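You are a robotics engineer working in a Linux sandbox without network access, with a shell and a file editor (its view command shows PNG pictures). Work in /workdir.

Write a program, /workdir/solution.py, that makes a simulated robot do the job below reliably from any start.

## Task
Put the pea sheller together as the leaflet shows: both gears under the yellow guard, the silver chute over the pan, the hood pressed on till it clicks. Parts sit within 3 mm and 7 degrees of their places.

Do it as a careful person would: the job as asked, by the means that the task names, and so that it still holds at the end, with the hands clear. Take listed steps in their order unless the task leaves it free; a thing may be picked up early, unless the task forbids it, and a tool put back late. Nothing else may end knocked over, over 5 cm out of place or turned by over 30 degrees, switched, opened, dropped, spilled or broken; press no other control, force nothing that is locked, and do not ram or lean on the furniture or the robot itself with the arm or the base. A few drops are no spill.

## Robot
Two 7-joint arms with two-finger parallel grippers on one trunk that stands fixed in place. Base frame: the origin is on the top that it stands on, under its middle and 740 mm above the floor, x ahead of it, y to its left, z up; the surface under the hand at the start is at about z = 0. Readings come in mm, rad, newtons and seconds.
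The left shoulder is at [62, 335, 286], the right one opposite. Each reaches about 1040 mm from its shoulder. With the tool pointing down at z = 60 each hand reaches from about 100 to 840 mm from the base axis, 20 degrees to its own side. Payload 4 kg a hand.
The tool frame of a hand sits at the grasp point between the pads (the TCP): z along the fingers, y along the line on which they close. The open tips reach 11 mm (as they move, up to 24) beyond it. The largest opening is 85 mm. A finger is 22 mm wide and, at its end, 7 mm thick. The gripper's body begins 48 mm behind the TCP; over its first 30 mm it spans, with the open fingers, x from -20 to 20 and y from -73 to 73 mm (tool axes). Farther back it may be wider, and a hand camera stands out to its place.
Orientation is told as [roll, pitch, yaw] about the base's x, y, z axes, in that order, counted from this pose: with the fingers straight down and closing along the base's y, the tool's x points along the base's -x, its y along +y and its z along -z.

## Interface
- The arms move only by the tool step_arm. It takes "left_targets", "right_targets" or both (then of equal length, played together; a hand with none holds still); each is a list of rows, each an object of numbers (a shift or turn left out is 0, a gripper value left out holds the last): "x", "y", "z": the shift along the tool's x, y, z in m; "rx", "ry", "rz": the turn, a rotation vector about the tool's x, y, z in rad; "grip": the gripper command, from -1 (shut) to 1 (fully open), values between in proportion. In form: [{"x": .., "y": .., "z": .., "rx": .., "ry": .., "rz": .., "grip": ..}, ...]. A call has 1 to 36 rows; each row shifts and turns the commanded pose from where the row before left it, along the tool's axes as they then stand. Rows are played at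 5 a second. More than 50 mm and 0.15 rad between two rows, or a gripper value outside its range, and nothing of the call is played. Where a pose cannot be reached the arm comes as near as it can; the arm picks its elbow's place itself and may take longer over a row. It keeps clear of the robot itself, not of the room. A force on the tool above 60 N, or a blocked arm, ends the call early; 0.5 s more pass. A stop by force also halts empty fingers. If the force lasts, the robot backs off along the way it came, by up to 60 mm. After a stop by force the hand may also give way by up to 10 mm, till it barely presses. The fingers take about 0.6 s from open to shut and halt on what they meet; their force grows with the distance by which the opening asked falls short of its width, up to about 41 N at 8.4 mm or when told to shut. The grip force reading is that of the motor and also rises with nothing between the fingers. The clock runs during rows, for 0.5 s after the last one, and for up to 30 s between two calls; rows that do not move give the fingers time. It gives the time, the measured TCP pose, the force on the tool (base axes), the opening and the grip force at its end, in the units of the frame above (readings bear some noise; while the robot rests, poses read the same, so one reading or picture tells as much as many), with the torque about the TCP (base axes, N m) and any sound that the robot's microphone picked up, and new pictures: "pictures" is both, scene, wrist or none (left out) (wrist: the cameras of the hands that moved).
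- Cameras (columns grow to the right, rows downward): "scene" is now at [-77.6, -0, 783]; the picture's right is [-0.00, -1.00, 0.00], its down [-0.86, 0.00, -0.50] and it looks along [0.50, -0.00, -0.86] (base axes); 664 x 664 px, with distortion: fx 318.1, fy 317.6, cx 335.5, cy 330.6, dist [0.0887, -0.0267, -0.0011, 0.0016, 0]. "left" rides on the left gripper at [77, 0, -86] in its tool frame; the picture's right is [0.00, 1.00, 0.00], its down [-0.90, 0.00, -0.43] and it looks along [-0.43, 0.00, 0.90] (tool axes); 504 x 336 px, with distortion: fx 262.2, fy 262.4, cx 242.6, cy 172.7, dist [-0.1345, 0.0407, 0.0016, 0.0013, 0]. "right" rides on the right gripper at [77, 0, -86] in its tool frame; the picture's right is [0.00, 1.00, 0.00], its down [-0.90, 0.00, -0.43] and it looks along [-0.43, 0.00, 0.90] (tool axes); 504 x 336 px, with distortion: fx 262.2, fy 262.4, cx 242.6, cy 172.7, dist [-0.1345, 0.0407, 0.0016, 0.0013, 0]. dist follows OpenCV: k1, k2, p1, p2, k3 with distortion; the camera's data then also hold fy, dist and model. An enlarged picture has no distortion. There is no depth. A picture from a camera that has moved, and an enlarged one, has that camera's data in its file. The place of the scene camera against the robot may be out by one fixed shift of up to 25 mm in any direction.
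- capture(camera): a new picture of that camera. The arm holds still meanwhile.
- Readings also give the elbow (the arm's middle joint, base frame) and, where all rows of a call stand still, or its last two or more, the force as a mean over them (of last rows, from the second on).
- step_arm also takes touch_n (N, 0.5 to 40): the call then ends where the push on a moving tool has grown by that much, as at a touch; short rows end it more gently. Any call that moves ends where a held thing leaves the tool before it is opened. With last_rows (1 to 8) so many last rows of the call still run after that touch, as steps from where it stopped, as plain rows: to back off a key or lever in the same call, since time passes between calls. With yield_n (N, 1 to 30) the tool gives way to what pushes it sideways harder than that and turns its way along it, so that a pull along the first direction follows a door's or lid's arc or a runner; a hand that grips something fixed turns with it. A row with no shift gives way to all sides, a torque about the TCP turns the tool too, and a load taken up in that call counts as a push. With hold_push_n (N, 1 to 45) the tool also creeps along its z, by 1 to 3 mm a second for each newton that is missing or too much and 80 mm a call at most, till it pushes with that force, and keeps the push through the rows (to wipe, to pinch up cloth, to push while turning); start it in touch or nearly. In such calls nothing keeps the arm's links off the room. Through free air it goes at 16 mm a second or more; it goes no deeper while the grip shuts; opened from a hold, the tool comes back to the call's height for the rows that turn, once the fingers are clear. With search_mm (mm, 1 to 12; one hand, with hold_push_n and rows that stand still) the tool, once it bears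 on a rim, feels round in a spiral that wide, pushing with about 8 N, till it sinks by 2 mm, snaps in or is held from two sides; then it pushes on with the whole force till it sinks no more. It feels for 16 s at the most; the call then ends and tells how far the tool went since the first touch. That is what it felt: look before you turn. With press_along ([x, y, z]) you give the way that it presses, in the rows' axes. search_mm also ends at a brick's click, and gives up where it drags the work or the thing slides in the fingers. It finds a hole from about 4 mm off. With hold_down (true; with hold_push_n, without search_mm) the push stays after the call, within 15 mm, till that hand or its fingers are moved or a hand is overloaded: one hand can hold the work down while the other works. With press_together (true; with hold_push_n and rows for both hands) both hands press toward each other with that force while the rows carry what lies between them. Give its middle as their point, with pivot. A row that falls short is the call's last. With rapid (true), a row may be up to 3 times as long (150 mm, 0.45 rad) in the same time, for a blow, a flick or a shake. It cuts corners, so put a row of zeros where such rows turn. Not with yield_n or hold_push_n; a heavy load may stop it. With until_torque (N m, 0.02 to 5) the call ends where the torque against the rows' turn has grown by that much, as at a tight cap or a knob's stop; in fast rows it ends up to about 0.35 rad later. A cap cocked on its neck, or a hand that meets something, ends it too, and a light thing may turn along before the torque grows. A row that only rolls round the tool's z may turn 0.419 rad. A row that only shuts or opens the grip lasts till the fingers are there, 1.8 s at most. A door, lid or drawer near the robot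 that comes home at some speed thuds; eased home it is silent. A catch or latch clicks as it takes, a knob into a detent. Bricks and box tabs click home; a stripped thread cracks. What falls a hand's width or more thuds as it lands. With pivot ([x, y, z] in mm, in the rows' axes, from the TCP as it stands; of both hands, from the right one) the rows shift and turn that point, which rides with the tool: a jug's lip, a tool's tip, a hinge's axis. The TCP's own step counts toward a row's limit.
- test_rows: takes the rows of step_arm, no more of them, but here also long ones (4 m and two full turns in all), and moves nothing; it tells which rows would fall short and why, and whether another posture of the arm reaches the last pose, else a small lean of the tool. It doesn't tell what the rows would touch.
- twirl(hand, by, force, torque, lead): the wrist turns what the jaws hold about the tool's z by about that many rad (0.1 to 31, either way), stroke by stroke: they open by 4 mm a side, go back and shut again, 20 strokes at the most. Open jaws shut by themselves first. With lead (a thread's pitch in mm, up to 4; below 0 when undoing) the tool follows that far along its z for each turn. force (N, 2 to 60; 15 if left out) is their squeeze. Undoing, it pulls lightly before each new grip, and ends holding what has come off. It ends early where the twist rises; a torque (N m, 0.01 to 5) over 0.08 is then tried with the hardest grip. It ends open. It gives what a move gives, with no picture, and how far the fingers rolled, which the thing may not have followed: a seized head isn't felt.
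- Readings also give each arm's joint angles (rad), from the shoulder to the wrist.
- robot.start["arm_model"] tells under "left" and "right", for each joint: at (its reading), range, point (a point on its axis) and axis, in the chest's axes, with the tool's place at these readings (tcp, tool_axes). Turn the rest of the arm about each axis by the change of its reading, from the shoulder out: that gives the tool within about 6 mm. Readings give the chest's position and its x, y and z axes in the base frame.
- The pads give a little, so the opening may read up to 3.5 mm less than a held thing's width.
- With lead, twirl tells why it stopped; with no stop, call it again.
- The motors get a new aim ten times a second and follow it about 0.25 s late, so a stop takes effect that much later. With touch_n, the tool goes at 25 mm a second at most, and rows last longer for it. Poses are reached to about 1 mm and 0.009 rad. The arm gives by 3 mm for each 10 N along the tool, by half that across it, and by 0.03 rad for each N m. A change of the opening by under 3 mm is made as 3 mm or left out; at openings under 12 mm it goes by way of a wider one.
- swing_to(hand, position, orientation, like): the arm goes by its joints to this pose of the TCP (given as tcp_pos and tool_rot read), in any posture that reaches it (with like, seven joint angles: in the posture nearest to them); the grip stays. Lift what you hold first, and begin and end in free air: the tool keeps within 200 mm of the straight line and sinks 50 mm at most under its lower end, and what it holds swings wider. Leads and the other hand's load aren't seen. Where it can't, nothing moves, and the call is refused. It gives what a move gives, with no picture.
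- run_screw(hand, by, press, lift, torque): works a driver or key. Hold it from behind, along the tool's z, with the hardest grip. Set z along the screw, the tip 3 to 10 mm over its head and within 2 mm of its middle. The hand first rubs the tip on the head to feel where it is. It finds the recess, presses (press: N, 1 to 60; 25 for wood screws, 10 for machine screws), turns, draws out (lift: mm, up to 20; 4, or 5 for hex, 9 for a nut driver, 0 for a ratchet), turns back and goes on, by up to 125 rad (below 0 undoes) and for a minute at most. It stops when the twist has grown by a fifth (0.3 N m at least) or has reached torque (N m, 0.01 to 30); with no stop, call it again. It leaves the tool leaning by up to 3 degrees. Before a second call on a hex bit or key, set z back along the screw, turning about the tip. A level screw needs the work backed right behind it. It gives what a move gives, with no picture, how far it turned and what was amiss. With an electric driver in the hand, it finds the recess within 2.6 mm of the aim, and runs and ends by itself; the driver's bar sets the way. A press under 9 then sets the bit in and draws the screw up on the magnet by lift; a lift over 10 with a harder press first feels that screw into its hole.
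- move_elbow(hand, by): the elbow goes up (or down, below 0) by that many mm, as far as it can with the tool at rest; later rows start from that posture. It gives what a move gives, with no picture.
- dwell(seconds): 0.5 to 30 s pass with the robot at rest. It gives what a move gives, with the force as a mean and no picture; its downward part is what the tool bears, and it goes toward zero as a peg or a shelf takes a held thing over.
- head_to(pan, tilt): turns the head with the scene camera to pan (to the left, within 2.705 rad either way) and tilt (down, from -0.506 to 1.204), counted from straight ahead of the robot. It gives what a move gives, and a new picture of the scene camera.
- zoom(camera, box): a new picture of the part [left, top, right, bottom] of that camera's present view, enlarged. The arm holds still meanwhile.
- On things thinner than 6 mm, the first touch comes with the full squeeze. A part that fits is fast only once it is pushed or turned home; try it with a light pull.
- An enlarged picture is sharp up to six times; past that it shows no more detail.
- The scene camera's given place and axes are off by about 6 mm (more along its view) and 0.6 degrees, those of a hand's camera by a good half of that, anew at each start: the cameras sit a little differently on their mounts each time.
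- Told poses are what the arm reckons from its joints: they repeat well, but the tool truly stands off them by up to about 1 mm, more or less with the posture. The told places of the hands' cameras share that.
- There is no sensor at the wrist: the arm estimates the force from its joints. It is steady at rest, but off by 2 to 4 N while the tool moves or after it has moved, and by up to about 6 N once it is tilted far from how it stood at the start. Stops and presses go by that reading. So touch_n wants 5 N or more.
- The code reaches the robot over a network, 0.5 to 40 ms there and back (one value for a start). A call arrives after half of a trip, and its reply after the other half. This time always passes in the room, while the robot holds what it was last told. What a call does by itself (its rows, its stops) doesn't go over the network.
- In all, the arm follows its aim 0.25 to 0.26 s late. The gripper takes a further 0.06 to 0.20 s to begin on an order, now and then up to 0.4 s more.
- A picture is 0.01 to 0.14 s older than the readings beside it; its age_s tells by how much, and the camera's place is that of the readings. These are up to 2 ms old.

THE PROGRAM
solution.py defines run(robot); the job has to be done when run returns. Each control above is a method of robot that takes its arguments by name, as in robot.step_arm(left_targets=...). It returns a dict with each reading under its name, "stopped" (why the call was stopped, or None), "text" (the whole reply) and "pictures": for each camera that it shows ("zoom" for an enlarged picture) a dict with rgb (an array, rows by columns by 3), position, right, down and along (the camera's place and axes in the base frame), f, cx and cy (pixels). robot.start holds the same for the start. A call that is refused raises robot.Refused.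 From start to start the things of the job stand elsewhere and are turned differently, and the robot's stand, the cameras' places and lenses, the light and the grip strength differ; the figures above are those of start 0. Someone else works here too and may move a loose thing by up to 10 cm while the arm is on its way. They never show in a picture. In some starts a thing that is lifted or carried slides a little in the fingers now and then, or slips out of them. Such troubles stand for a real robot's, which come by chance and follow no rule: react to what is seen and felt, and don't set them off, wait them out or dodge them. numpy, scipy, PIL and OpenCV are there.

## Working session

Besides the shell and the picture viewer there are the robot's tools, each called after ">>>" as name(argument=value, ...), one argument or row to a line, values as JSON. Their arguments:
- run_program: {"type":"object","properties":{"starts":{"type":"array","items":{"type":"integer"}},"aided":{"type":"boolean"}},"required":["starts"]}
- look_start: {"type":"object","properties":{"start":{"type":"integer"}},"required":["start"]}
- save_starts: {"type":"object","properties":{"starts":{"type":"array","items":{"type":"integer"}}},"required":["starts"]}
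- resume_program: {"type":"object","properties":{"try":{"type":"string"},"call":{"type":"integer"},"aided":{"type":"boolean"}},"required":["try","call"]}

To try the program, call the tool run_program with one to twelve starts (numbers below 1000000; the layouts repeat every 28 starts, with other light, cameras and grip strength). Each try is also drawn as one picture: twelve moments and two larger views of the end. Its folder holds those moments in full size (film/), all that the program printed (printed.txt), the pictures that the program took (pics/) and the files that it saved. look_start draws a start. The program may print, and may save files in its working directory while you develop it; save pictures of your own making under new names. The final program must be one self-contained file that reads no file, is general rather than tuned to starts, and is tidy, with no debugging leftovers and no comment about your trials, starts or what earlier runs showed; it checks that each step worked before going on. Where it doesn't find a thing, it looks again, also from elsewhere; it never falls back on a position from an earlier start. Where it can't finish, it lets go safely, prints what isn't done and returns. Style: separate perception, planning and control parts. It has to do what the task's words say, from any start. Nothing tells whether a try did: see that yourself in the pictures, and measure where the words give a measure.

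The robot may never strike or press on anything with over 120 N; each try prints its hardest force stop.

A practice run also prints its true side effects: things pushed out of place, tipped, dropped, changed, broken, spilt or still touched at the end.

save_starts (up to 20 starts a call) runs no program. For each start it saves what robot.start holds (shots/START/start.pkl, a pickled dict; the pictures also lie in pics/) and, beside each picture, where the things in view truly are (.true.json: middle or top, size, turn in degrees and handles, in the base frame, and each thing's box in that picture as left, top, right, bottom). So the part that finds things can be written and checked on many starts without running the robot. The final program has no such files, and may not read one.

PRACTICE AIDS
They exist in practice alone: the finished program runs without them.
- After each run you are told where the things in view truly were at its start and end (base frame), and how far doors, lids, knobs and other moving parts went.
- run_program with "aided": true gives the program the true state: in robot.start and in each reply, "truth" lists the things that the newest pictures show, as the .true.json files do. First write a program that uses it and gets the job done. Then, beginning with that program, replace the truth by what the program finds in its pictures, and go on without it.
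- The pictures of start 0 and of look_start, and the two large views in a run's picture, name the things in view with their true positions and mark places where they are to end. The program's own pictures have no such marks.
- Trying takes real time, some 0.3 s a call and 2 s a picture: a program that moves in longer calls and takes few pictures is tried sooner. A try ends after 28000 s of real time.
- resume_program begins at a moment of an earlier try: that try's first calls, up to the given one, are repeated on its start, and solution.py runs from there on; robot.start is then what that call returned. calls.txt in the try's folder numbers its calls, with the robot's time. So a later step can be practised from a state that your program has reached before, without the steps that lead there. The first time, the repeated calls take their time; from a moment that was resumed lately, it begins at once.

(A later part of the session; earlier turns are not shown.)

```bash
cd /workdir; wc -l src/*.py; cat src/00_head.py src/10_geometry.py
```

```text
    17 src/00_head.py
   255 src/10_geometry.py
   279 src/20_kit.py
   674 src/30_perception.py
   652 src/40_planning.py
   213 src/50_control.py
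   556 src/60_job.py
  2646 total
"""Put the pea sheller together as its leaflet shows.

The file has five parts: geometry, the kit's drawings, perception, planning and control.
Lengths are in mm, angles in rad, and poses are 4 x 4 matrices.
"""
import contextlib
import functools
import itertools
from dataclasses import dataclass, replace

import cv2
import numpy as np
from numpy.lib.stride_tricks import sliding_window_view
from scipy.optimize import least_squares
from scipy.spatial import ConvexHull
from scipy.spatial.transform import Rotation


# =============================================================================================
# Geometry
# =============================================================================================

X, Y, Z = np.eye(3)


def turn(rotvec):
    """Rotation matrix of a rotation vector."""
    return cv2.Rodrigues(np.array(rotvec, float))[0]


def rotvec_of(rotation):
    return Rotation.from_matrix(rotation[:3, :3]).as_rotvec()


def rotation_between(a, b):
    """The least rotation that takes the unit vector a to b."""
    axis = np.cross(a, b)
    if np.linalg.norm(axis) < 1e-6:
        axis = np.cross(a, Y if abs(a[1]) < .9 else Z)
    return turn(unit(axis) * np.arccos(np.clip(a @ b, -1, 1)))


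def pose(position=(0, 0, 0), rotation=np.eye(3)):
    result = np.eye(4)
    result[:3, :3], result[:3, 3] = rotation, position
    return result


def planar(x, y, yaw, z=0.0):
    return pose((x, y, z), turn(Z * yaw))


def nudge(six):
    """Pose from a shift and a rotation vector."""
    return pose(six[:3], turn(six[3:6]))


def inverse(a):
    return pose(-a[:3, :3].T @ a[:3, 3], a[:3, :3].T)


def apply(a, points):
    return np.asarray(points, float) @ a[:3, :3].T + a[:3, 3]


def shifted(a, shift):
    return pose(a[:3, 3] + shift, a[:3, :3])


def yaw_of(a):
    return np.arctan2(a[1, 0], a[0, 0])


def angle_between(a, b):
    return np.arccos(np.clip((np.sum(a[:3, :3] * b[:3, :3]) - 1) / 2, -1, 1))


def gap_between(a, b):
    return np.linalg.norm(a[:3, 3] - b[:3, 3])


def part_way(start, goal, share):
    """The pose that lies that share of the way from one pose to another."""
    rotation = start[:3, :3] @ turn(rotvec_of(inverse(start) @ goal) * share)
    return pose(start[:3, 3] + (goal - start)[:3, 3] * share, rotation)


def unit(v):
    return v / np.maximum(np.linalg.norm(v, axis=-1, keepdims=True), 1e-9)


def thinned(items, most):
    """Up to so many of the items, evenly spread."""
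    return items if len(items) <= most else items[np.linspace(0, len(items) - 1, most).astype(int)]


class Prism:
    """A convex outline drawn out from lo to hi along a coordinate axis."""

    def __init__(self, axis, outline, lo, hi, smooth=False, paint=None):
        outline = np.array(outline, float)
        n = len(outline)
        self.smooth, self.paint = smooth, paint
        self.verts = np.vstack([np.insert(outline, axis, end, axis=1) for end in sorted((lo, hi))])
        along = np.eye(3)[axis]
        sides = unit(np.cross(np.roll(self.verts[:n], -1, axis=0) - self.verts[:n], along))
        sides *= np.sign(np.sum(sides * (self.verts[:n] - self.verts.mean(0)), axis=1))[:, None]
        self.normals = np.vstack([sides, -along, along])
        self.offsets = np.max(self.verts @ self.normals.T, axis=0)
        self.edges = [edge for i in range(n) for edge in (
            (i, (i + 1) % n, i, n), (n + i, n + (i + 1) % n, i, n + 1), (i, n + i, (i - 1) % n, i))]
        self.centre = (self.verts.min(0) + self.verts.max(0)) / 2
        self.radius = np.linalg.norm(self.verts - self.centre, axis=1).max()

    def distance(self, points):
        """Lower bound of each point's distance from the prism; below zero inside it."""
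        return np.max(points @ self.normals.T - self.offsets, axis=1)

    def hides(self, points, eye, grow):
        """Which points the prism, grown by that much, hides from the eye; none if it is the eye's own housing."""
        hidden = np.zeros(len(points), bool)
        rays = points - eye
        nearest = np.clip(rays @ (self.centre - eye) / np.sum(rays * rays, axis=1), 0, 1)
        close = np.linalg.norm(eye + rays * nearest[:, None] - self.centre, axis=1) < self.radius + 2 * abs(grow)
        if close.any() and self.distance(eye[None]) > grow:
            rate = rays[close] @ self.normals.T
            rate[np.abs(rate) < 1e-9] = 1e-9
            crossing = (self.offsets + grow - self.normals @ eye) / rate
            enter = np.where(rate < 0, crossing, 0).max(axis=1)
            leave = np.where(rate > 0, crossing, 1).min(axis=1)
            hidden[close] = enter < leave
        return hidden


def box(x, y, z, paint=None):
    return Prism(2, [(x[0], y[0]), (x[1], y[0]), (x[1], y[1]), (x[0], y[1])], *z, paint=paint)


def rod(radius, lo, hi, at=(0, 0), axis=0, paint=None):
    angles = np.arange(32) * np.pi / 16
    outline = np.c_[np.cos(angles), np.sin(angles)] * radius + at
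    return Prism(axis, outline, lo, hi, smooth=True, paint=paint)


def flipped(outline, first=1, second=1):
    return np.array(outline, float) * (first, second)


class Shape:
    """A union of prisms, with sample points along its edges and over its faces.
    It has the colour 'paint' where its prisms have none of their own, and no telling colour within 'shade'.
    If it is 'filleted', its hollow edges don't show."""

    def __init__(self, prisms, step, paint=None, shade=None, filleted=False):
        self.prisms, self.step, self.paint, self.shade, self.filleted = prisms, step, paint, shade, filleted
        self.verts = np.vstack([p.verts for p in prisms])
        self.lo, self.hi = self.verts.min(0), self.verts.max(0)
        self.centre = (self.lo + self.hi) / 2
        self.radius = np.linalg.norm(self.verts - self.centre, axis=1).max()
        self._sample_edges(step)
        self._sample_faces(2 * step)

    def _sample_edges(self, step):
        rows, first = [], 0
        for prism in self.prisms:
            for a, b, left, right in prism.edges:
                count = max(1, int(round(np.linalg.norm(prism.verts[a] - prism.verts[b]) / step)))
                rows += [(first + a, first + b, (k + .5) / count, *prism.normals[left], *prism.normals[right])
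                         for k in range(count)]
            first += len(prism.verts)
        rows = np.array(rows)
        a, b = self.verts[rows[:, 0].astype(int)], self.verts[rows[:, 1].astype(int)]
        points, left, right = a + (b - a) * rows[:, 2:3], rows[:, 3:6], rows[:, 6:9]
        cosine = np.sum(left * right, axis=1, keepdims=True)
        bare = [self.distance(points + .12 * one - .12 * unit(other - one * cosine)) > 0
                for one, other in ((left, right), (right, left))]
        hollow = (self.distance(points + .12 * (left + right)) < 0) & (not self.filleted)
        covered = [self.distance(points + .12 * one + .12 * unit(other - one * cosine)) < 0
                   for one, other in ((left, right), (right, left))]
        real = (bare[0] & bare[1]) | (bare[0] & covered[0] & hollow) | (bare[1] & covered[1] & hollow)
        self.points, self.tangents = points[real], unit(b - a)[real]
        self.left, self.right = left[real], right[real]
        self.inner = ~(bare[0] & bare[1])[real]
        self.sharp = cosine[real, 0] < .9

    def _sample_faces(self, step):
        points, normals, paints = [], [], []
        for prism in self.prisms:
            lo, hi = prism.verts.min(0), prism.verts.max(0)
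            ticks = [np.linspace(a, b, 2 * max(1, round((b - a) / step)) + 1)[1::2] for a, b in zip(lo, hi)]
            for axis, sign in itertools.product(range(3), (-1, 1)):
                start = np.stack(np.meshgrid(*[[(lo, hi)[sign > 0][i] + sign] if i == axis else ticks[i]
                                               for i in range(3)]), axis=-1).reshape(-1, 3)
                facing = sign * prism.normals[:, axis]
                travel = np.where(facing > 1e-6, (start @ prism.normals.T - prism.offsets)
                                  / np.maximum(facing, 1e-6), -np.inf)
                hit = start - sign * np.eye(3)[axis] * travel.max(axis=1)[:, None]
                face = prism.normals[travel.argmax(axis=1)]
                keep = ((prism.distance(hit) < 1e-6) & (np.abs(face[:, axis]) > .7)
                        & (self.distance(hit + .1 * face) > 0))
                points.append(hit[keep])
                normals.append(face[keep])
                paints += [prism.paint or self.paint] * keep.sum()
        self.skin, self.skin_normals = np.vstack(points), np.vstack(normals)
        if self.shade:
            paints = ['shade' if dark else paint for dark, paint in zip(self.shade.distance(self.skin) < 0, paints)]
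        self.paints = {name: np.array([paint == name for paint in paints]) for name in dict.fromkeys(paints)}
        painted = self.skin[self.paints[self.paint]]
        self.middle = (painted.min(0) + painted.max(0)) / 2

    def distance(self, points):
        return np.min([prism.distance(points) for prism in self.prisms], axis=0)

    def hides(self, points, eye, grow=-.06):
        hidden = np.zeros(len(points), bool)
        for prism in self.prisms:
            hidden[~hidden] = prism.hides(points[~hidden], eye, grow)
        return hidden

    def edges_seen(self, eye, most):
        """Up to so many points on edges that show from the eye, and the edges' directions."""
        rays = eye - self.points
        left, right = np.sum(rays * self.left, axis=1), np.sum(rays * self.right, axis=1)
        border = (left * right < 0) & ~self.inner
        crease = self.sharp & np.where(self.inner, np.maximum(left, right) > 0, np.minimum(left, right) > 0)
        index = thinned(np.flatnonzero(border | crease), most)
        index = index[~self.hides(self.points[index], eye)]
        return self.points[index], self.tangents[index]

    def skin_seen(self, eye, most):
        """Up to so many points of each colour that show from the eye, and their colours."""
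        facing = np.sum(unit(eye - self.skin) * self.skin_normals, axis=1) > .2
        groups = [thinned(self.skin[facing & painted], most) for painted in self.paints.values()]
        points, paints = np.vstack(groups), np.repeat(list(self.paints), [len(group) for group in groups])
        shown = ~self.hides(points, eye)
        return points[shown], paints[shown]


@dataclass(eq=False)
class Body:
    """A shape at a pose; blur is how far its true outline may stand out."""
    shape: Shape
    pose: np.ndarray
    blur: float = .4

    @property
    def centre(self):
        return apply(self.pose, self.shape.centre)

    @property
    def bounds(self):
        """The lowest and the highest corner of a box round it."""
        half = np.abs(self.pose[:3, :3]) @ (self.shape.hi - self.shape.centre)
        return self.centre - half, self.centre + half

    def near(self, lo, hi):
        """Whether it may reach into the box between these corners."""
        least, most = self.bounds
        return (least < hi).all() and (most > lo).all()

    def hides(self, points, eye, grow):
        back = inverse(self.pose)
        return self.shape.hides(apply(back, points), apply(back, eye), grow)

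    def clearance(self, points, radii=0.0):
        """The least distance of these points, or balls, from the body."""
        local = apply(inverse(self.pose), points)
        rough = np.max(np.maximum(self.shape.lo - local, local - self.shape.hi), axis=1) - radii
        close = rough < 30
        if not close.any():
            return 30.0
        return np.min(self.shape.distance(local[close]) - np.broadcast_to(radii, len(points))[close])
```

```bash
cd /workdir; cat src/20_kit.py
```

```text
# =============================================================================================
# The kit: drawings of the parts and of the hand, and the leaflet's steps
# =============================================================================================
# The frame's x runs from the gears to the crank and its y away from the pan; its origin is on
# the table between the cheeks. Each part is drawn as it sits in the frame.

SIDES = (-1, 1)
BOARD_TOP = 17.8
POST_TOP = 147.0
HALF_TURN = planar(0, 0, np.pi)


def rim(x, y, z, wall, chamfer, paint=None):
    """Four walls round the floor x by y, chamfered inside at the top."""
    def section(at, side):
        return [(at, z[0]), (at + side * wall, z[0]), (at + side * wall, z[1]),
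                (at + side * chamfer, z[1]), (at, z[1] - 1.2 * chamfer)]
    return ([Prism(1, section(at, side), y[0] - wall, y[1] + wall, paint=paint) for at, side in zip(x, SIDES)]
            + [Prism(0, section(at, side), x[0] - wall, x[1] + wall, paint=paint) for at, side in zip(y, SIDES)])


def draw_frame():
    prisms = [box((-114, 114), (-124.2, 73.8), (0, 17.3)),
              *rim((-29.3, 29.3), (-112.6, -23.9), (17.3, 24), 3.75, 1.1),
              box((-88.8, -52), (-27, 27), (63.7, 72), 'shade'),
              *rim((-84, -59.3), (-21.4, 21.4), (72, 80), 2.95, 1.25, 'shade')]
    post = [(11.1, 85.6), (21.9, 85.6), (21.9, 146.7), (13.5, 146.7), (11.1, 142.6)]
    pocket = [(29.1, 85.6), (37, 85.6), (37, 105.6), (31, 105.6), (29.1, 102.7)]
    stop = [(52, 79.4), (55.9, 79.4), (55.9, 101.5), (52.6, 101.5), (52, 100)]
    for s in SIDES:
        prisms.append(Prism(0, [(-46, 17.3), (46, 17.3), (37, 85.6), (-37, 85.6)], s * 40.1, s * 52, paint='shade'))
        for t in SIDES:
            prisms += [Prism(0, flipped(post, t), s * 40.1, s * 52, paint='shade'),
                       Prism(0, flipped(pocket, t), s * 40.1, s * 52, paint='shade'),
                       Prism(1, flipped(stop, s), t * 21.9, t * 35.9, paint='shade')]
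    return Shape(prisms, 2.5, 'wood')


def draw_block(paint, height, groove_above, groove_below):
    cheek = [(9.54, 0), (10.64, 1.26), (10.64, height - 1.26), (9.54, height)]
    cheek += [(5.98, height), (4.45, height - 1.63)] if groove_above else [(4.45, height)]
    cheek += [(4.45, 1.63), (5.98, 0)] if groove_below else [(4.45, 0)]
    flange = [(6.48, 1.93), (7.7, 0), (9.44, 0), (9.44, height), (7.7, height), (6.48, height - 1.93)]
    return Shape([box((-9.44, 9.44), (-4.45, 4.45), (4.46 * groove_below, height - 4.46 * groove_above))]
                 + [Prism(0, flipped(cheek, s), -9.44, 9.44) for s in SIDES]
                 + [Prism(1, flipped(flange, t), s * 9.54, s * 14.33) for s in SIDES for t in SIDES], 1, paint)


def draw_chute(paint, bar, floor, wall):
    return Shape([box((-51.4, 51.4), bar, (0, 17.6)), Prism(0, floor, -25.1, 25.1)]
                 + [Prism(0, wall, s * 25.1, s * 28) for s in SIDES], 2, paint)


def draw_roller(crank):
    prisms = [rod(12.9, -34, 34), rod(11.9, -76, -66.9, paint='silver'),
              rod(4, -66.9, 66.5 if crank else 59, paint='silver')]
    if crank:
        prisms += [box((66.5, 72.3), (-6, 6), (-59.2, 6.7), 'green'), rod(8.5, 73.6, 107.5, (0, -53.4), paint='shade')]
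    return Shape(prisms, 2, 'red')


def draw_pan():
    def octagon(x, y, cut):
        half = [(-x, y - cut), (cut - x, y), (x - cut, y), (x, y - cut)]
        return np.vstack([half, flipped(half, -1, -1)])
    outer, inner = octagon(28.5, 43.6, 3), octagon(26.85, 41.95, 2)
    walls = [Prism(2, [outer[k - 1], outer[k], inner[k], inner[k - 1]], 1, 33.9) for k in range(8)]
    return Shape([Prism(2, inner, 0, 1.6), *walls], 2, 'white', filleted=True)


def draw_guard():
    return Shape([box((-11.85, 11.85), (-20.85, 20.85), (72, 74.7)), box((-11.85, -9.15), (-20.85, 20.85), (0, 72))]
                 + [box((-9.15, 11.85), (s * 18.15, s * 20.85), (0, 72)) for s in SIDES],
                 1.5, 'yellow', shade=box((-10, 11), (-19, 19), (-1, 73)))


def draw_hood():
    skirt = [(23.55, 0), (26.1, 0), (26.1, 11), (22.2, 11), (22.2, 3)]
    tab = [(36, 1), (38.2, 1), (39.56, 4), (39.56, 11), (36, 11)]
    handle = [(-4.4, 15.45), (4.4, 15.45), (4.4, 29.3), (2.7, 31), (-2.7, 31), (-4.4, 29.3)]
    return Shape([box((-59, 59), (-26.2, 26.2), (11, 15.45)), Prism(0, handle, -20.25, 20.25)]
                 + [Prism(0, flipped(skirt, s), -57.2, 57.2) for s in SIDES]
                 + [Prism(1, flipped(tab, s), t * 15.2, t * 21.5) for s in SIDES for t in SIDES], 2, 'green')


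def draw_rest():
    return Shape([box((-60, 60), (-24, 24), (0, 8))]
                 + [box((s * 42, s * 50), (-12, 12), (8, 27)) for s in SIDES], 2.5, 'wood')


def draw_leaflet():
    return Shape([Prism(0, [(-96.5, 0), (54.5, 261.5), (56, 260.5), (-95, 0)], -210, 210),
                  box((-210, 210), (-95, 96.5), (0, 1.5)),
                  Prism(0, [(96.5, 1.5), (-20, 1.5), (-20, 128), (22, 201)], -70, 70)], 8, 'white')


@dataclass(eq=False)
class Pinch:
    """A way to hold a part between the pads. In each list the best choice comes first."""
    point: tuple            # the middle between the pads
    axis: np.ndarray        # the line on which they close
    width: float
    depths: tuple           # how far the tips may reach below the point
    slides: tuple = (0,)    # how far the pads may stand off it, either way
    skews: tuple = (0,)     # turns against the part, either way, that the closing jaws undo
    cost: float = 0.0
    radial: bool = False    # whether the tips point at the axis however the hand leans


@dataclass(eq=False)
class Kind:
    name: str
    shape: Shape
    count: int = 1
    pinches: tuple = ()
    twins: tuple = (np.eye(4),)     # turns that leave it looking the same
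    downs: tuple = ()               # the directions in its own axes that can point down, the usual one first
    squeeze: float = 9.0            # how much narrower than the part the jaws are set

    def __post_init__(self):
        self.downs = self.downs or self._stable_downs()

    def _stable_downs(self):
        hull, middle = ConvexHull(self.shape.verts), self.shape.skin.mean(0)
        downs = [-Z]
        for *normal, offset in hull.equations:
            normal = np.array(normal)
            if any(normal @ twin[:3, :3] @ down > .99 for down in downs for twin in self.twins):
                continue
            flat = rotation_between(normal, Z)[:2]
            foot = ConvexHull(self.shape.verts[np.abs(self.shape.verts @ normal + offset) < .2] @ flat.T)
            if np.max(foot.equations @ np.r_[flat @ middle, 1]) < -2:
                downs.append(normal)
        return tuple(downs)

    def resting(self, down, x, y, yaw, floor=0.0):
        """Its pose when it lies that side down with its middle over x, y."""
        rotation = turn(Z * yaw) @ rotation_between(down, -Z)
        middle = rotation @ self.shape.middle
        return pose((x - middle[0], y - middle[1], floor + np.max(self.shape.verts @ down)), rotation)

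    def rests(self):
        """Each different way for it to lie with its middle over the origin: that side down, at that pose."""
        rests = [(down, self.resting(down, 0, 0, 0) @ twin) for twin in self.twins for down in self.downs]
        return [(down, at) for k, (down, at) in enumerate(rests)
                if all(at[2, :3] @ other[2, :3] < .99 for _, other in rests[:k])]

    def tipping(self, rest, way):
        """The point about which it tips that way from a resting pose, and up to what angle it would fall back."""
        verts, middle = apply(rest, self.shape.verts), apply(rest, self.shape.skin.mean(0))
        foot = verts[verts[:, 2] < .2]
        sides = ConvexHull((foot - middle)[:, :2]).equations
        return foot[np.argmax(foot @ way)], np.arctan2(1, middle[2] * np.max(sides[:, :2] @ way[:2] / -sides[:, 2]))

    def readiness(self, down):
        """1 for a side down from which it can go into the frame as it lies, and less the more it has to be turned."""
        if self is CRANK:
            return 1.0
        rightable = any(abs(pinch.axis @ down) + abs(pinch.axis[2]) < .2 for pinch in self.pinches)
        return max(-twin[2, :3] @ down for twin in self.twins) - .5 * (bool(self.pinches) and not rightable)

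    def lies_ready(self, at):
        return self.readiness(self.down_of(at)[0]) > .99

    def down_of(self, at):
        """The nearest of its resting directions to a pose, and the twin of the pose that lies so."""
        return max(((down, at @ twin) for down in self.downs for twin in self.twins),
                   key=lambda pair: -pair[1][2, :3] @ pair[0])


@dataclass(eq=False)
class Thing(Body):
    kind: Kind = None


def block_kind(name, paint, height, groove_above, groove_below, depth):
    middle = (0, 0, height / 2)
    twins = [np.eye(4), HALF_TURN]
    if groove_above and groove_below:
        twins += [twin @ pose((0, 0, height), turn(X * np.pi)) for twin in twins]
    pinches = (Pinch(middle, X, 18.9, (depth, 7, 6.5 - height / 2), (0, 5, 11)),
               Pinch(middle, Y, 28.7, (7, 6.5 - height / 2), (0, 3.5, 8), cost=1.5))
    return Kind(name, draw_block(paint, height, groove_above, groove_below), 2, pinches, tuple(twins))


SKEWS = (0, .2, .4)
END_TO_END = Pinch((0, 0, 0), X, 68, (-5.5,), cost=2.5, radial=True)
QUARTER_ROLLS = tuple(pose(rotation=turn(X * k * np.pi / 2)) for k in range(4))

FRAME = Kind('frame', draw_frame(), downs=(-Z,))
LEAFLET = Kind('leaflet', draw_leaflet(), downs=(-Z,))
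REST = Kind('roller rest', draw_rest(), twins=(np.eye(4), HALF_TURN), downs=(-Z,))
PAN = Kind('pea pan', draw_pan(), 1,
           (Pinch((0, 0, 22), X, 57, (8, 1), (0, 15, 30)), Pinch((0, 0, 17), Z, 33.9, (-14,), (0, 25), cost=2),
            *(Pinch((0, 42.8 * s, 22), Y, 1.7, (4,), cost=3) for s in SIDES),
            *(Pinch((27.7 * s, 0, 22), X, 1.7, (4,), cost=3) for s in SIDES)),
           (np.eye(4), HALF_TURN), squeeze=5)
BRONZE = block_kind('bronze bearing', 'bronze', 14, True, False, 3.8)
NYLON = block_kind('nylon bearing', 'white', 27, True, True, -1.5)
PRESSURE = block_kind('pressure block', 'black', 19.9, False, True, .5)
CRANK = Kind('crank roller', draw_roller(True), 1,
             (Pinch((0, 0, 0), Z, 26, (8, 3), (0, 20), SKEWS[:2]), END_TO_END), downs=(unit(-Y - .082 * Z), unit(Y - .082 * Z)))
PLAIN = Kind('plain roller', draw_roller(False), 1,
             (Pinch((-8, 0, 0), Y, 26, (8, 3), (0, 16), SKEWS), END_TO_END), QUARTER_ROLLS, downs=(-Z,))
HULL = Kind('hull chute',
            draw_chute('red', (-31.45, -25.6), [(-31.45, 20.4), (-31.45, 17.6), (31.5, 0), (31.5, 3.2)],
                       [(-25.4, 0), (-25.4, 35.5), (31.5, 14.4), (31.5, 0)]),
            1, (Pinch((0, 0, 14), X, 56, (7, -5), (0, 12)),
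                *(Pinch((43 * s, -28.5, 9), Y, 5.9, (5,), cost=3) for s in SIDES)))
FEED = Kind('feed chute',
            draw_chute('silver', (25.25, 31.2), [(31.2, 20.7), (31.2, 17.6), (-31.5, 28.8), (-31.5, 31.7)],
                       [(25.2, 0), (25.2, 35.7), (-31.5, 45.6), (-31.5, 30.8), (-16.7, 0)]),
            1, (Pinch((0, 0, 23), X, 56, (7, -3), (0, 12)),
                *(Pinch((43 * s, 28.2, 9), Y, 5.9, (5,), cost=3) for s in SIDES)))
GUARD = Kind('gear guard', draw_guard(), 1,
             (Pinch((0, 0, 58), Y, 41.7, (7,), (0, 8)), Pinch((0, 0, 64), X, 23.7, (9,), (0, 10), cost=2)), squeeze=6)
HOOD = Kind('hood', draw_hood(), 1,
            (Pinch((0, 0, 23), Y, 10.1, (4.8,), (0, 10), SKEWS), Pinch((0, 0, 23), X, 44, (4.8,), cost=1.5),
             Pinch((0, 0, 8), Y, 52.4, (5,), (0, 35), cost=2.5),
             *(Pinch((35 * s, 22 * t, 7.7), Z, 15.45, (9,), cost=2.5) for s in SIDES for t in SIDES)),
            (np.eye(4), HALF_TURN), squeeze=12)
PARTS = (HOOD, CRANK, HULL, PLAIN, GUARD, BRONZE, PAN, FEED, NYLON, PRESSURE)


@dataclass(eq=False)
class Step:
    """One part to set into the frame, straight down."""
    kind: Kind
    seat: tuple             # where its origin ends, in the frame's axes
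    mouth: float            # the height of its origin when it is just clear of all that it passes
    drop: float = 0.0       # how far above its seat it is let go, where the fingers can't follow it down
    lean: float = .3        # how far from upright the hand may be that sets it
    turns: tuple = ()       # the ways round that it may sit, if they aren't its twins

    def __post_init__(self):
        self.turns = self.turns or self.kind.twins


STEPS = (
    Step(PAN, (0, -68.3, BOARD_TOP), 26, lean=1.),
    *(Step(BRONZE, (46 * s, 0, 86), POST_TOP) for s in SIDES),
    Step(CRANK, (0, 0, 99.5), POST_TOP + 4, turns=QUARTER_ROLLS[1::2]),
    *(Step(NYLON, (46 * s, 0, 100), POST_TOP) for s in SIDES),
    Step(PLAIN, (0, 0, 126.5), POST_TOP + 4),
    *(Step(PRESSURE, (46 * s, 0, 127), POST_TOP, drop=5) for s in SIDES),
    Step(HULL, (0, 54, 86), POST_TOP),
    Step(FEED, (0, -53.8, 86), POST_TOP),
    Step(GUARD, (-71.7, 0, 72), 140),
    Step(HOOD, (0, 0, 139.5), POST_TOP, lean=.6),
)


def tip_reach(width):
    """How far the fingertips reach past the TCP at an opening."""
    return min(24.0, np.sqrt(57.15 ** 2 - (width / 2 - 4.9) ** 2) - 32.04) if width > 10 else 24.0


@functools.cache
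def draw_hand(width):
    """The gripper with its camera, in the tool's axes, at an opening in whole mm."""
    tip, half = tip_reach(width), width / 2
    knuckle = 61 + width / 7
    prisms = [box((-20, 20), (-24, 24), (-60, -48)), box((-30, 30), (-42, 42), (-85, -60)),
              rod(46, -185, -85, axis=2), box((-57, -37), (-16, 16), (-122, -85)),
              box((40, 100), (-15, 15), (-120, -82)), box((35, 82), (-45, 45), (-178, -130))]
    finger = [(half, tip), (half + 6.5, tip), (half + 13, tip - 8), (half + 14, tip - 37), (half, tip - 37)]
    links = [(half + 3, tip - 37), (half + 24, tip - 37), (half + 30, tip - 45), (knuckle, -62), (knuckle, -76),
             (20, -76), (8, -55)]
    for s in SIDES:
        corners = flipped(links, s)
        prisms += [Prism(0, flipped(finger, s), -11, 11), Prism(0, corners[ConvexHull(corners).vertices], -20, 20)]
    return Shape(prisms, 5)


HEAD_POST = Shape([rod(52, 0, 45, axis=2), box((-38, 38), (-30, 30), (45, 92)), box((-95, 78), (-26, 26), (90, 114)),
                   Prism(1, [(-20, 112), (18, 112), (-108, 690), (-142, 690)], -18, 18)], 12)
```

```bash
cd /workdir; sed -n 1,360p src/30_perception.py
```

```text
# =============================================================================================
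# Perception: finding the drawings in pictures
# =============================================================================================

SURE = .5       # the score from which a sighting counts
CLEAR = .63     # and from which there is no need to look for a better one
REVERSALS = {BRONZE: X, PRESSURE: X, GUARD: X, PLAIN: Z}    # a half turn about this axis changes the outline little


def ramp(value, zero, one):
    return np.clip((value - zero) / (one - zero), 0, 1)


def hues_of(rgb):
    """Logarithms of red against green, of blue against green and of the brightness. Glare cuts green off."""
    red, green, blue = np.moveaxis(rgb.astype(np.float32) + 4, -1, 0)
    return np.log(np.array([red / green, (blue / green) ** (1 + ramp(green, 250, 258)), (red + green + blue) / 3]))


def quartered(image):
    return cv2.resize(image, None, fx=1 / 4, fy=1 / 4, interpolation=cv2.INTER_AREA)


def grey(red, blue):
    return ramp(np.abs(red), .3, .18) * ramp(np.abs(blue + .04), .34, .22)


PAINTS = {
    'red': lambda red, blue, light: ramp(red, .2, .45) * ramp(red + blue, -.05, .2),
    'green': lambda red, blue, light: ramp(red, .06, -.06) * ramp(blue + .2 * red, .02, -.08),
    'yellow': lambda red, blue, light: ramp(blue, -.12, -.3) * ramp(np.abs(red - .33), .45, .3) * ramp(light, -1.5, -1),
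    'bronze': lambda red, blue, light: ramp(blue + 1.3 * red, -.1, -.25) * ramp(red, -.1, 0) * ramp(light, -1.5, -1),
    'wood': lambda red, blue, light: ramp(blue, -.1, -.22) * ramp(red, -.02, .08) * ramp(red, .7, .5),
    'white': lambda red, blue, light: grey(red, blue) * ramp(light, -1.1, -.6),
    'silver': lambda red, blue, light: grey(red, blue),
    'shade': lambda red, blue, light: np.ones_like(light),
    'black': lambda red, blue, light: grey(red, blue) * ramp(light, -.1, -.45),
}


class View:
    """A picture without distortion, the camera that took it, and the known bodies in it."""

    def __init__(self, rgb, f, middle, camera, hiders=(), light=None):
        self.rgb, self.f, self.middle, self.camera = rgb, f, np.array(middle, float), camera
        self.hiders = list(hiders)
        self.light = np.median(hues_of(rgb[::8, ::8])[2]) if light is None else light
        self._paints = {}

    @property
    def eye(self):
        return self.camera[:3, 3]

    def pixels(self, points):
        local = apply(inverse(self.camera), points)
        return local[..., :2] / np.maximum(local[..., 2:], 1) * self.f + self.middle

    def points_at(self, pixels, on, normal=Z):
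        """Where the pixels' rays meet the plane through the point 'on'."""
        rays = np.insert((pixels - self.middle) / self.f, 2, 1, axis=-1) @ self.camera[:3, :3].T
        return self.eye + rays * np.abs(((on - self.eye) @ normal) / (rays @ normal))[..., None]

    def grain(self, point):
        """Millimetres per pixel at a point."""
        return apply(inverse(self.camera), point)[2] / self.f

    def crop(self, point, radius, grain):
        """The view round a point, resampled to that many millimetres per pixel."""
        scale, half = self.grain(point) / grain, int(radius / grain)
        shift = half - self.pixels(point) * scale
        source = cv2.GaussianBlur(self.rgb, (0, 0), .45 / scale) if scale < .7 else self.rgb
        rgb = cv2.warpAffine(source, np.c_[np.eye(2) * scale, shift], (2 * half + 1,) * 2,
                             borderMode=cv2.BORDER_REPLICATE)
        return View(rgb, self.f * scale, self.middle * scale + shift, self.camera, self.hiders, self.light)

    def shows(self, points):
        """Which points lie in the picture with nothing before them."""
        pixels = self.pixels(points)
        shown = np.all((pixels > 2) & (pixels < np.array(self.rgb.shape[1::-1]) - 3), axis=1)
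        return shown & in_sight(points, self.eye, self.hiders)

    def tones(self):
        return cv2.GaussianBlur((255 * (self.rgb / 255) ** .7).astype(np.float32), (0, 0), .8)

    def hues(self):
        return hues_of(cv2.GaussianBlur(self.rgb, (0, 0), 1))

    def paint(self, name):
        """How well each pixel goes with a colour."""
        if name not in self._paints:
            self._paints[name] = PAINTS[name](self.hues[0], self.hues[1], self.hues[2] - self.light)
        return self._paints[name]

    def slopes(self):
        return [cv2.Sobel(self.tones, cv2.CV_32F, *order) / 8 for order in ((1, 0), (0, 1))]

    def texture(self):
        """The products xx, yy and xy of the sharp edges' unit normals, at a quarter of the size."""
        right, down = self.slopes
        products = np.stack([np.sum(a * b, axis=2) for a, b in ((right, right), (down, down), (right, down))], axis=2)
        power = products[..., :1] + products[..., 1:2] + 1e-6
        return quartered(products / power * ramp(np.sqrt(power), 5, 14))

    def strokes(self):
        """For eight directions, how surely an edge that faces that way runs through or near each pixel."""
        right, down = self.slopes
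        maps = []
        for angle in np.arange(8) * np.pi / 8:
            c, s = np.float32(np.cos(angle)), np.float32(np.sin(angle))
            across, along = np.linalg.norm(c * right + s * down, axis=2), np.linalg.norm(c * down - s * right, axis=2)
            line = np.zeros((3, 3), np.uint8)
            line[1 + round(s), 1 + round(c)] = line[1 - round(s), 1 - round(c)] = 1
            ridge = ramp(across - along, 1, 6) * (across >= cv2.dilate(across, line))
            maps.append(np.maximum.reduce([weight * cv2.dilate(ridge, np.ones((size, size), np.uint8))
                                           for size, weight in ((1, 1), (3, .75), (5, .25))]))
        return np.array(maps)


def in_sight(points, eye, bodies):
    """Which points none of the bodies hides from the eye."""
    shown = np.ones(len(points), bool)
    rays = points - eye
    for body in bodies:
        nearest = np.clip(rays @ (body.centre - eye) / np.sum(rays * rays, axis=1), 0, 1)
        test = shown & (np.linalg.norm(eye + rays * nearest[:, None] - body.centre, axis=1) < body.shape.radius)
        if test.any():
            shown[test] = ~body.hides(points[test], eye, body.blur)
    return shown


def facing_of(across):
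    """To which of the eight directions of strokes these directions in a picture belong."""
    return np.round(np.arctan2(across[..., 1], across[..., 0]) * 8 / np.pi).astype(int) % 8


def outline(view, shape, at, most):
    """The edge points of a shape that a view shows, their pixels, the directions across the edges there,
    and what share they are of all that face the camera."""
    points, tangents = shape.edges_seen(apply(inverse(at), view.eye), most)
    shown = view.shows(apply(at, points))
    pixels = view.pixels(apply(at, points[shown]))
    along = unit(view.pixels(apply(at, points[shown] + .5 * tangents[shown])) - pixels)
    return points[shown], pixels, along[:, ::-1] * (-1, 1), shown.sum() / max(len(shown), 1)


def painted(view, shape, at, most):
    """For each colour of a shape, the pixels at which a view should show it."""
    points, paints = shape.skin_seen(apply(inverse(at), view.eye), most)
    points = apply(at, points)
    shown = view.shows(points)
    pixels = np.round(view.pixels(points)).astype(int)
    groups = {name: pixels[shown & (paints == name)] for name in shape.paints}
    return {name: group for name, group in groups.items() if len(group) > 3}


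def nearest_edges(view, pixels, across, reach):
    """How far across each pixel the best edge within reach lies, and how clear it is."""
    steps = np.arange(-reach - 2, reach + 3)
    lines = pixels[:, None] + across[:, None] * steps[:, None]
    profile = 0
    for side in range(-2, 3):
        at = (lines + side * across[:, None, ::-1] * (1, -1)).astype(np.float32)
        profile += cv2.remap(view.tones, at[..., 0], at[..., 1], cv2.INTER_LINEAR, borderMode=cv2.BORDER_REPLICATE) / 5
    slope = np.linalg.norm(profile[:, 2:] - profile[:, :-2], axis=2) / 2
    middle = slope[:, 1:-1]
    peaks = (middle >= slope[:, :-2]) & (middle > slope[:, 2:]) & (middle > 2)
    merit = peaks * np.sqrt(middle) * np.exp(-.5 * (steps[2:-2] / (.6 * reach)) ** 2)
    rows, best = np.arange(len(pixels)), merit.argmax(axis=1)
    before, peak, after = (slope[rows, best + k] for k in range(3))
    offsets = steps[2:-2][best] + .5 * (before - after) / np.minimum(before - 2 * peak + after, -1e-6)
    found = merit[rows, best] > 0
    return np.where(found, offsets, 0), found * np.minimum(peak / 8, 1)


def adjust(shape, views, placing, spread, reaches, start=0):
    """The unknowns x that best lay the shape, at the pose placing(x, view), onto the edges in all views.
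    The unknowns are expected near zero, within their spread."""
    spread = np.array(spread, float)
    x = np.zeros(len(spread)) + start
    for reach in reaches:
        matches, weights, scales = [], [], []
        for view in views:
            at = placing(x, view)
            points, pixels, across, _ = outline(view, shape, at, 900)
            if len(points):
                span = max(2, int(reach / view.grain(apply(at, shape.middle))))
                offsets, clearness = nearest_edges(view, pixels, across, span)
                matches.append((view, points, pixels + across * offsets[:, None], across))
                weights.append(clearness)
                scales.append(np.full(len(points), .4 * span))
        if not matches:
            break

        def misses(trial):
            return np.concatenate([np.sum((view.pixels(apply(placing(trial, view), points)) - targets) * across, axis=1)
                                   for view, points, targets, across in matches])
        miss, weights, scales = misses(x), np.concatenate(weights), np.concatenate(scales)
        slopes = np.array([(misses(x + probe / 1000) - miss) * 1000 for probe in np.diag(spread)]).T
        step = np.zeros(len(x))
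        for _ in range(6):
            trusted = slopes.T * weights / (1 + ((miss + slopes @ step) / scales) ** 2) ** 2 / 2
            step = np.linalg.solve(trusted @ slopes + np.eye(len(x)), -trusted @ miss - x / spread)
        x = x + step * spread
    return x


@dataclass(eq=False)
class Sighting:
    pose: np.ndarray
    score: float = 0.0
    shown: float = 0.0      # the share of its outline that nothing hides
    colours: int = 0        # how many of its colours could be checked


def score_of(seen):
    return seen.score


def support(view, pixels, across, grain):
    """For each of these pixels of an outline, how surely an edge runs through it."""
    slack = np.hypot(.7, .35 / grain)
    offsets, clearness = nearest_edges(view, pixels, across, int(2 * slack + 1))
    return ramp(clearness, .1, .6) * np.exp(-.5 * (offsets / slack) ** 2)


def judge(view, shape, at):
    """How well a shape at a pose accounts for what the view shows there."""
    _, pixels, across, shown = outline(view, shape, at, 600)
    spots = painted(view, shape, at, 80)
    colours = [view.paint(name)[spots[name][:, 1], spots[name][:, 0]].mean() for name in spots]
    if len(pixels) < 12 or not colours:
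        return Sighting(at)
    edges = support(view, pixels, across, view.grain(apply(at, shape.middle))).mean()
    return Sighting(at, edges * ramp(min(colours), 0, .65) * ramp(shown, .05, .3), shown, len(set(spots) - {'shade'}))


def refine(view, shape, guess, spread, reach, axes=np.eye(3)):
    """Fit a shape that is near a guess; spread bounds the shifts and turns of its middle in the given axes."""
    pivot = pose(apply(guess, shape.middle), axes)
    rest = inverse(pivot) @ guess
    finest = np.clip(2.5 * view.grain(pivot[:3, 3]), .5, reach)
    x = adjust(shape, [view], lambda x, _: pivot @ nudge(x) @ rest, spread, np.geomspace(reach, finest, 6))
    return judge(view, shape, pivot @ nudge(x) @ rest)


def polished(view, shape, seen, spread, axes):
    """A middling sighting, or a better one next to it: the two edges of a thin wall are easily mistaken."""
    for _ in range(2):
        if not .4 < seen.score < .85:
            break
        hops = np.array(list(itertools.product((-1, 0, 1), repeat=2))) * np.minimum(spread[:2], 1.6) @ axes.T[:2]
        better = max((refine(view, shape, shifted(seen.pose, hop), spread, 1.2, axes) for hop in hops), key=score_of)
        if better.score < seen.score + .04:
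            break
        seen = better
    return seen


def coarse_grain(shape):
    return max(.75, shape.radius / 40)


def turn_steps(shape, span):
    """Angles up to span either way, close enough together for a search."""
    count = int(np.ceil(span * shape.radius / (2.8 * coarse_grain(shape))))
    return np.arange(-count, count + 1) * span / max(count, 1)


def locate(view, shape, guesses, reach, spread, axes=np.eye(3)):
    """The best sighting of a shape within reach (across and down the picture) of any of the guesses, which
    share about one middle. They are slid in the plane of the first two axes; the best few are then fitted."""
    middle, grain = apply(guesses[0], shape.middle), coarse_grain(shape)
    size = np.linalg.norm(shape.verts - shape.middle, axis=1).max()
    patch = view.crop(middle, 1.3 * size + np.max(reach) + 6 * grain, grain)
    span = (np.ones(2) * reach / grain).astype(int)

    def slide(maps, pixels, *first):
        windows = sliding_window_view(maps, 2 * span[::-1] + 1, axis=(-2, -1))
        column, row = np.clip(np.round(pixels).astype(int) - span, 0, len(patch.rgb) - 2 * span - 1).T
        return windows[(*first, row, column)].sum(axis=0) / (len(pixels) + 4)
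    ranked = []
    for guess in guesses:
        _, pixels, across, _ = outline(patch, shape, guess, 260)
        colours = [slide(patch.paint(name), spots) for name, spots in painted(patch, shape, guess, 40).items()]
        if len(pixels) > 10 and colours:
            merit = slide(patch.strokes, pixels, facing_of(across)) * (.3 + np.mean(colours, axis=0))
            shift = np.array(np.unravel_index(merit.argmax(), merit.shape)[::-1]) - span
            start = apply(guess, shape.middle)
            moved = patch.points_at(patch.pixels(start) + shift, start, axes[:, 2]) - start
            ranked.append((merit.max(), shifted(guess, moved)))
    ranked.sort(key=lambda entry: -entry[0])
    best, tried = Sighting(guesses[0]), []
    for merit, guess in ranked:
        if len(tried) == 4 or merit < max(.3, .82 * ranked[0][0]):
            break
        if all(angle_between(guess, other) > .2 or gap_between(guess, other) > 3 * grain for other in tried):
            tried.append(guess)
            best = max(best, refine(view, shape, guess, spread, 2.8 * grain, axes), key=score_of)
    return polished(view, shape, best, spread, axes) if view.grain(middle) < .6 else best


def lying_spread(kind):
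    """How far a thing may be off its resting pose: rollers may lean on something, and the frame is first seen
    by a camera whose height is still in doubt."""
    if kind is FRAME:
        return 15, 15, 15, .0003, .0003, .2
    return (10, 10, 4, .06, .06, .2) if kind in (PLAIN, CRANK) else (10, 10, .5, .005, .005, .2)


def grounded(view, kind, seen):
    """A sighting, slid along the line of sight onto the table or the board if it all but rests there."""
    down, twin = kind.down_of(seen.pose)
    middle = apply(seen.pose, kind.shape.middle)
    level = turned_about(seen.pose, middle, rotvec_of(rotation_between(twin[:3, :3] @ down, -Z)))
    lift = min(np.array([0, BOARD_TOP]) - apply(level, kind.shape.verts)[:, 2].min(), key=abs)
    if kind is FRAME or abs(lift) > 5 or angle_between(level, seen.pose) > .09:
        return seen
    ray = middle - view.eye
    level = shifted(level, ray * lift / ray[2])
    return replace(seen, pose=level) if judge(view, kind.shape, level).score > seen.score - .2 else seen


def likelihood(kind, seen):
    """What speaks for a sighting against others: a good fit, of much of a big thing, that lies in a usual way."""
    fullness = .15 * seen.colours + .3 * seen.shown + .2 * np.log(kind.shape.radius / 40)
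    return seen.score * (.6 + fullness) - .14 * (not kind.lies_ready(seen.pose))


def likeliest(view, kind, sightings):
    return grounded(view, kind, max(sightings, key=functools.partial(likelihood, kind)))


def locate_lying(view, kind, point, reach, downs, floor):
    """Look for a kind of thing near a point, lying any way round with one of these sides down."""
    sightings = []
    for _, group in itertools.groupby(downs, lambda down: tuple(down) if kind.readiness(down) > .99 else None):
        guesses = []
        for down in group:
            alike = sum(down @ twin[:3, :3] @ down > .99 for twin in kind.twins)
            middle = view.points_at(view.pixels(point), apply(kind.resting(down, 0, 0, 0, floor), kind.shape.middle))
            guesses += [kind.resting(down, *middle[:2], yaw, floor)
                        for yaw in turn_steps(kind.shape, np.pi / alike)[1:]]
        sightings.append(locate(view, kind.shape, guesses, reach, lying_spread(kind)))
    return likeliest(view, kind, sightings)


def blobs(view, kind, floor, allowed, most):
    """Points over a floor where the view shows unexplained corners in a kind's colour, the likeliest first."""
    shape = kind.shape
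    height = apply(kind.resting(kind.downs[0], 0, 0, 0, floor), shape.middle)
    grain = view.grain(view.points_at(np.array(view.rgb.shape[1::-1]) / 2, height))
    size = min(shape.step * np.sqrt(shape.paints[shape.paint].sum()), 1.2 * shape.radius) / grain / 4
    colour, texture = quartered(view.paint(shape.paint)), view.texture
```

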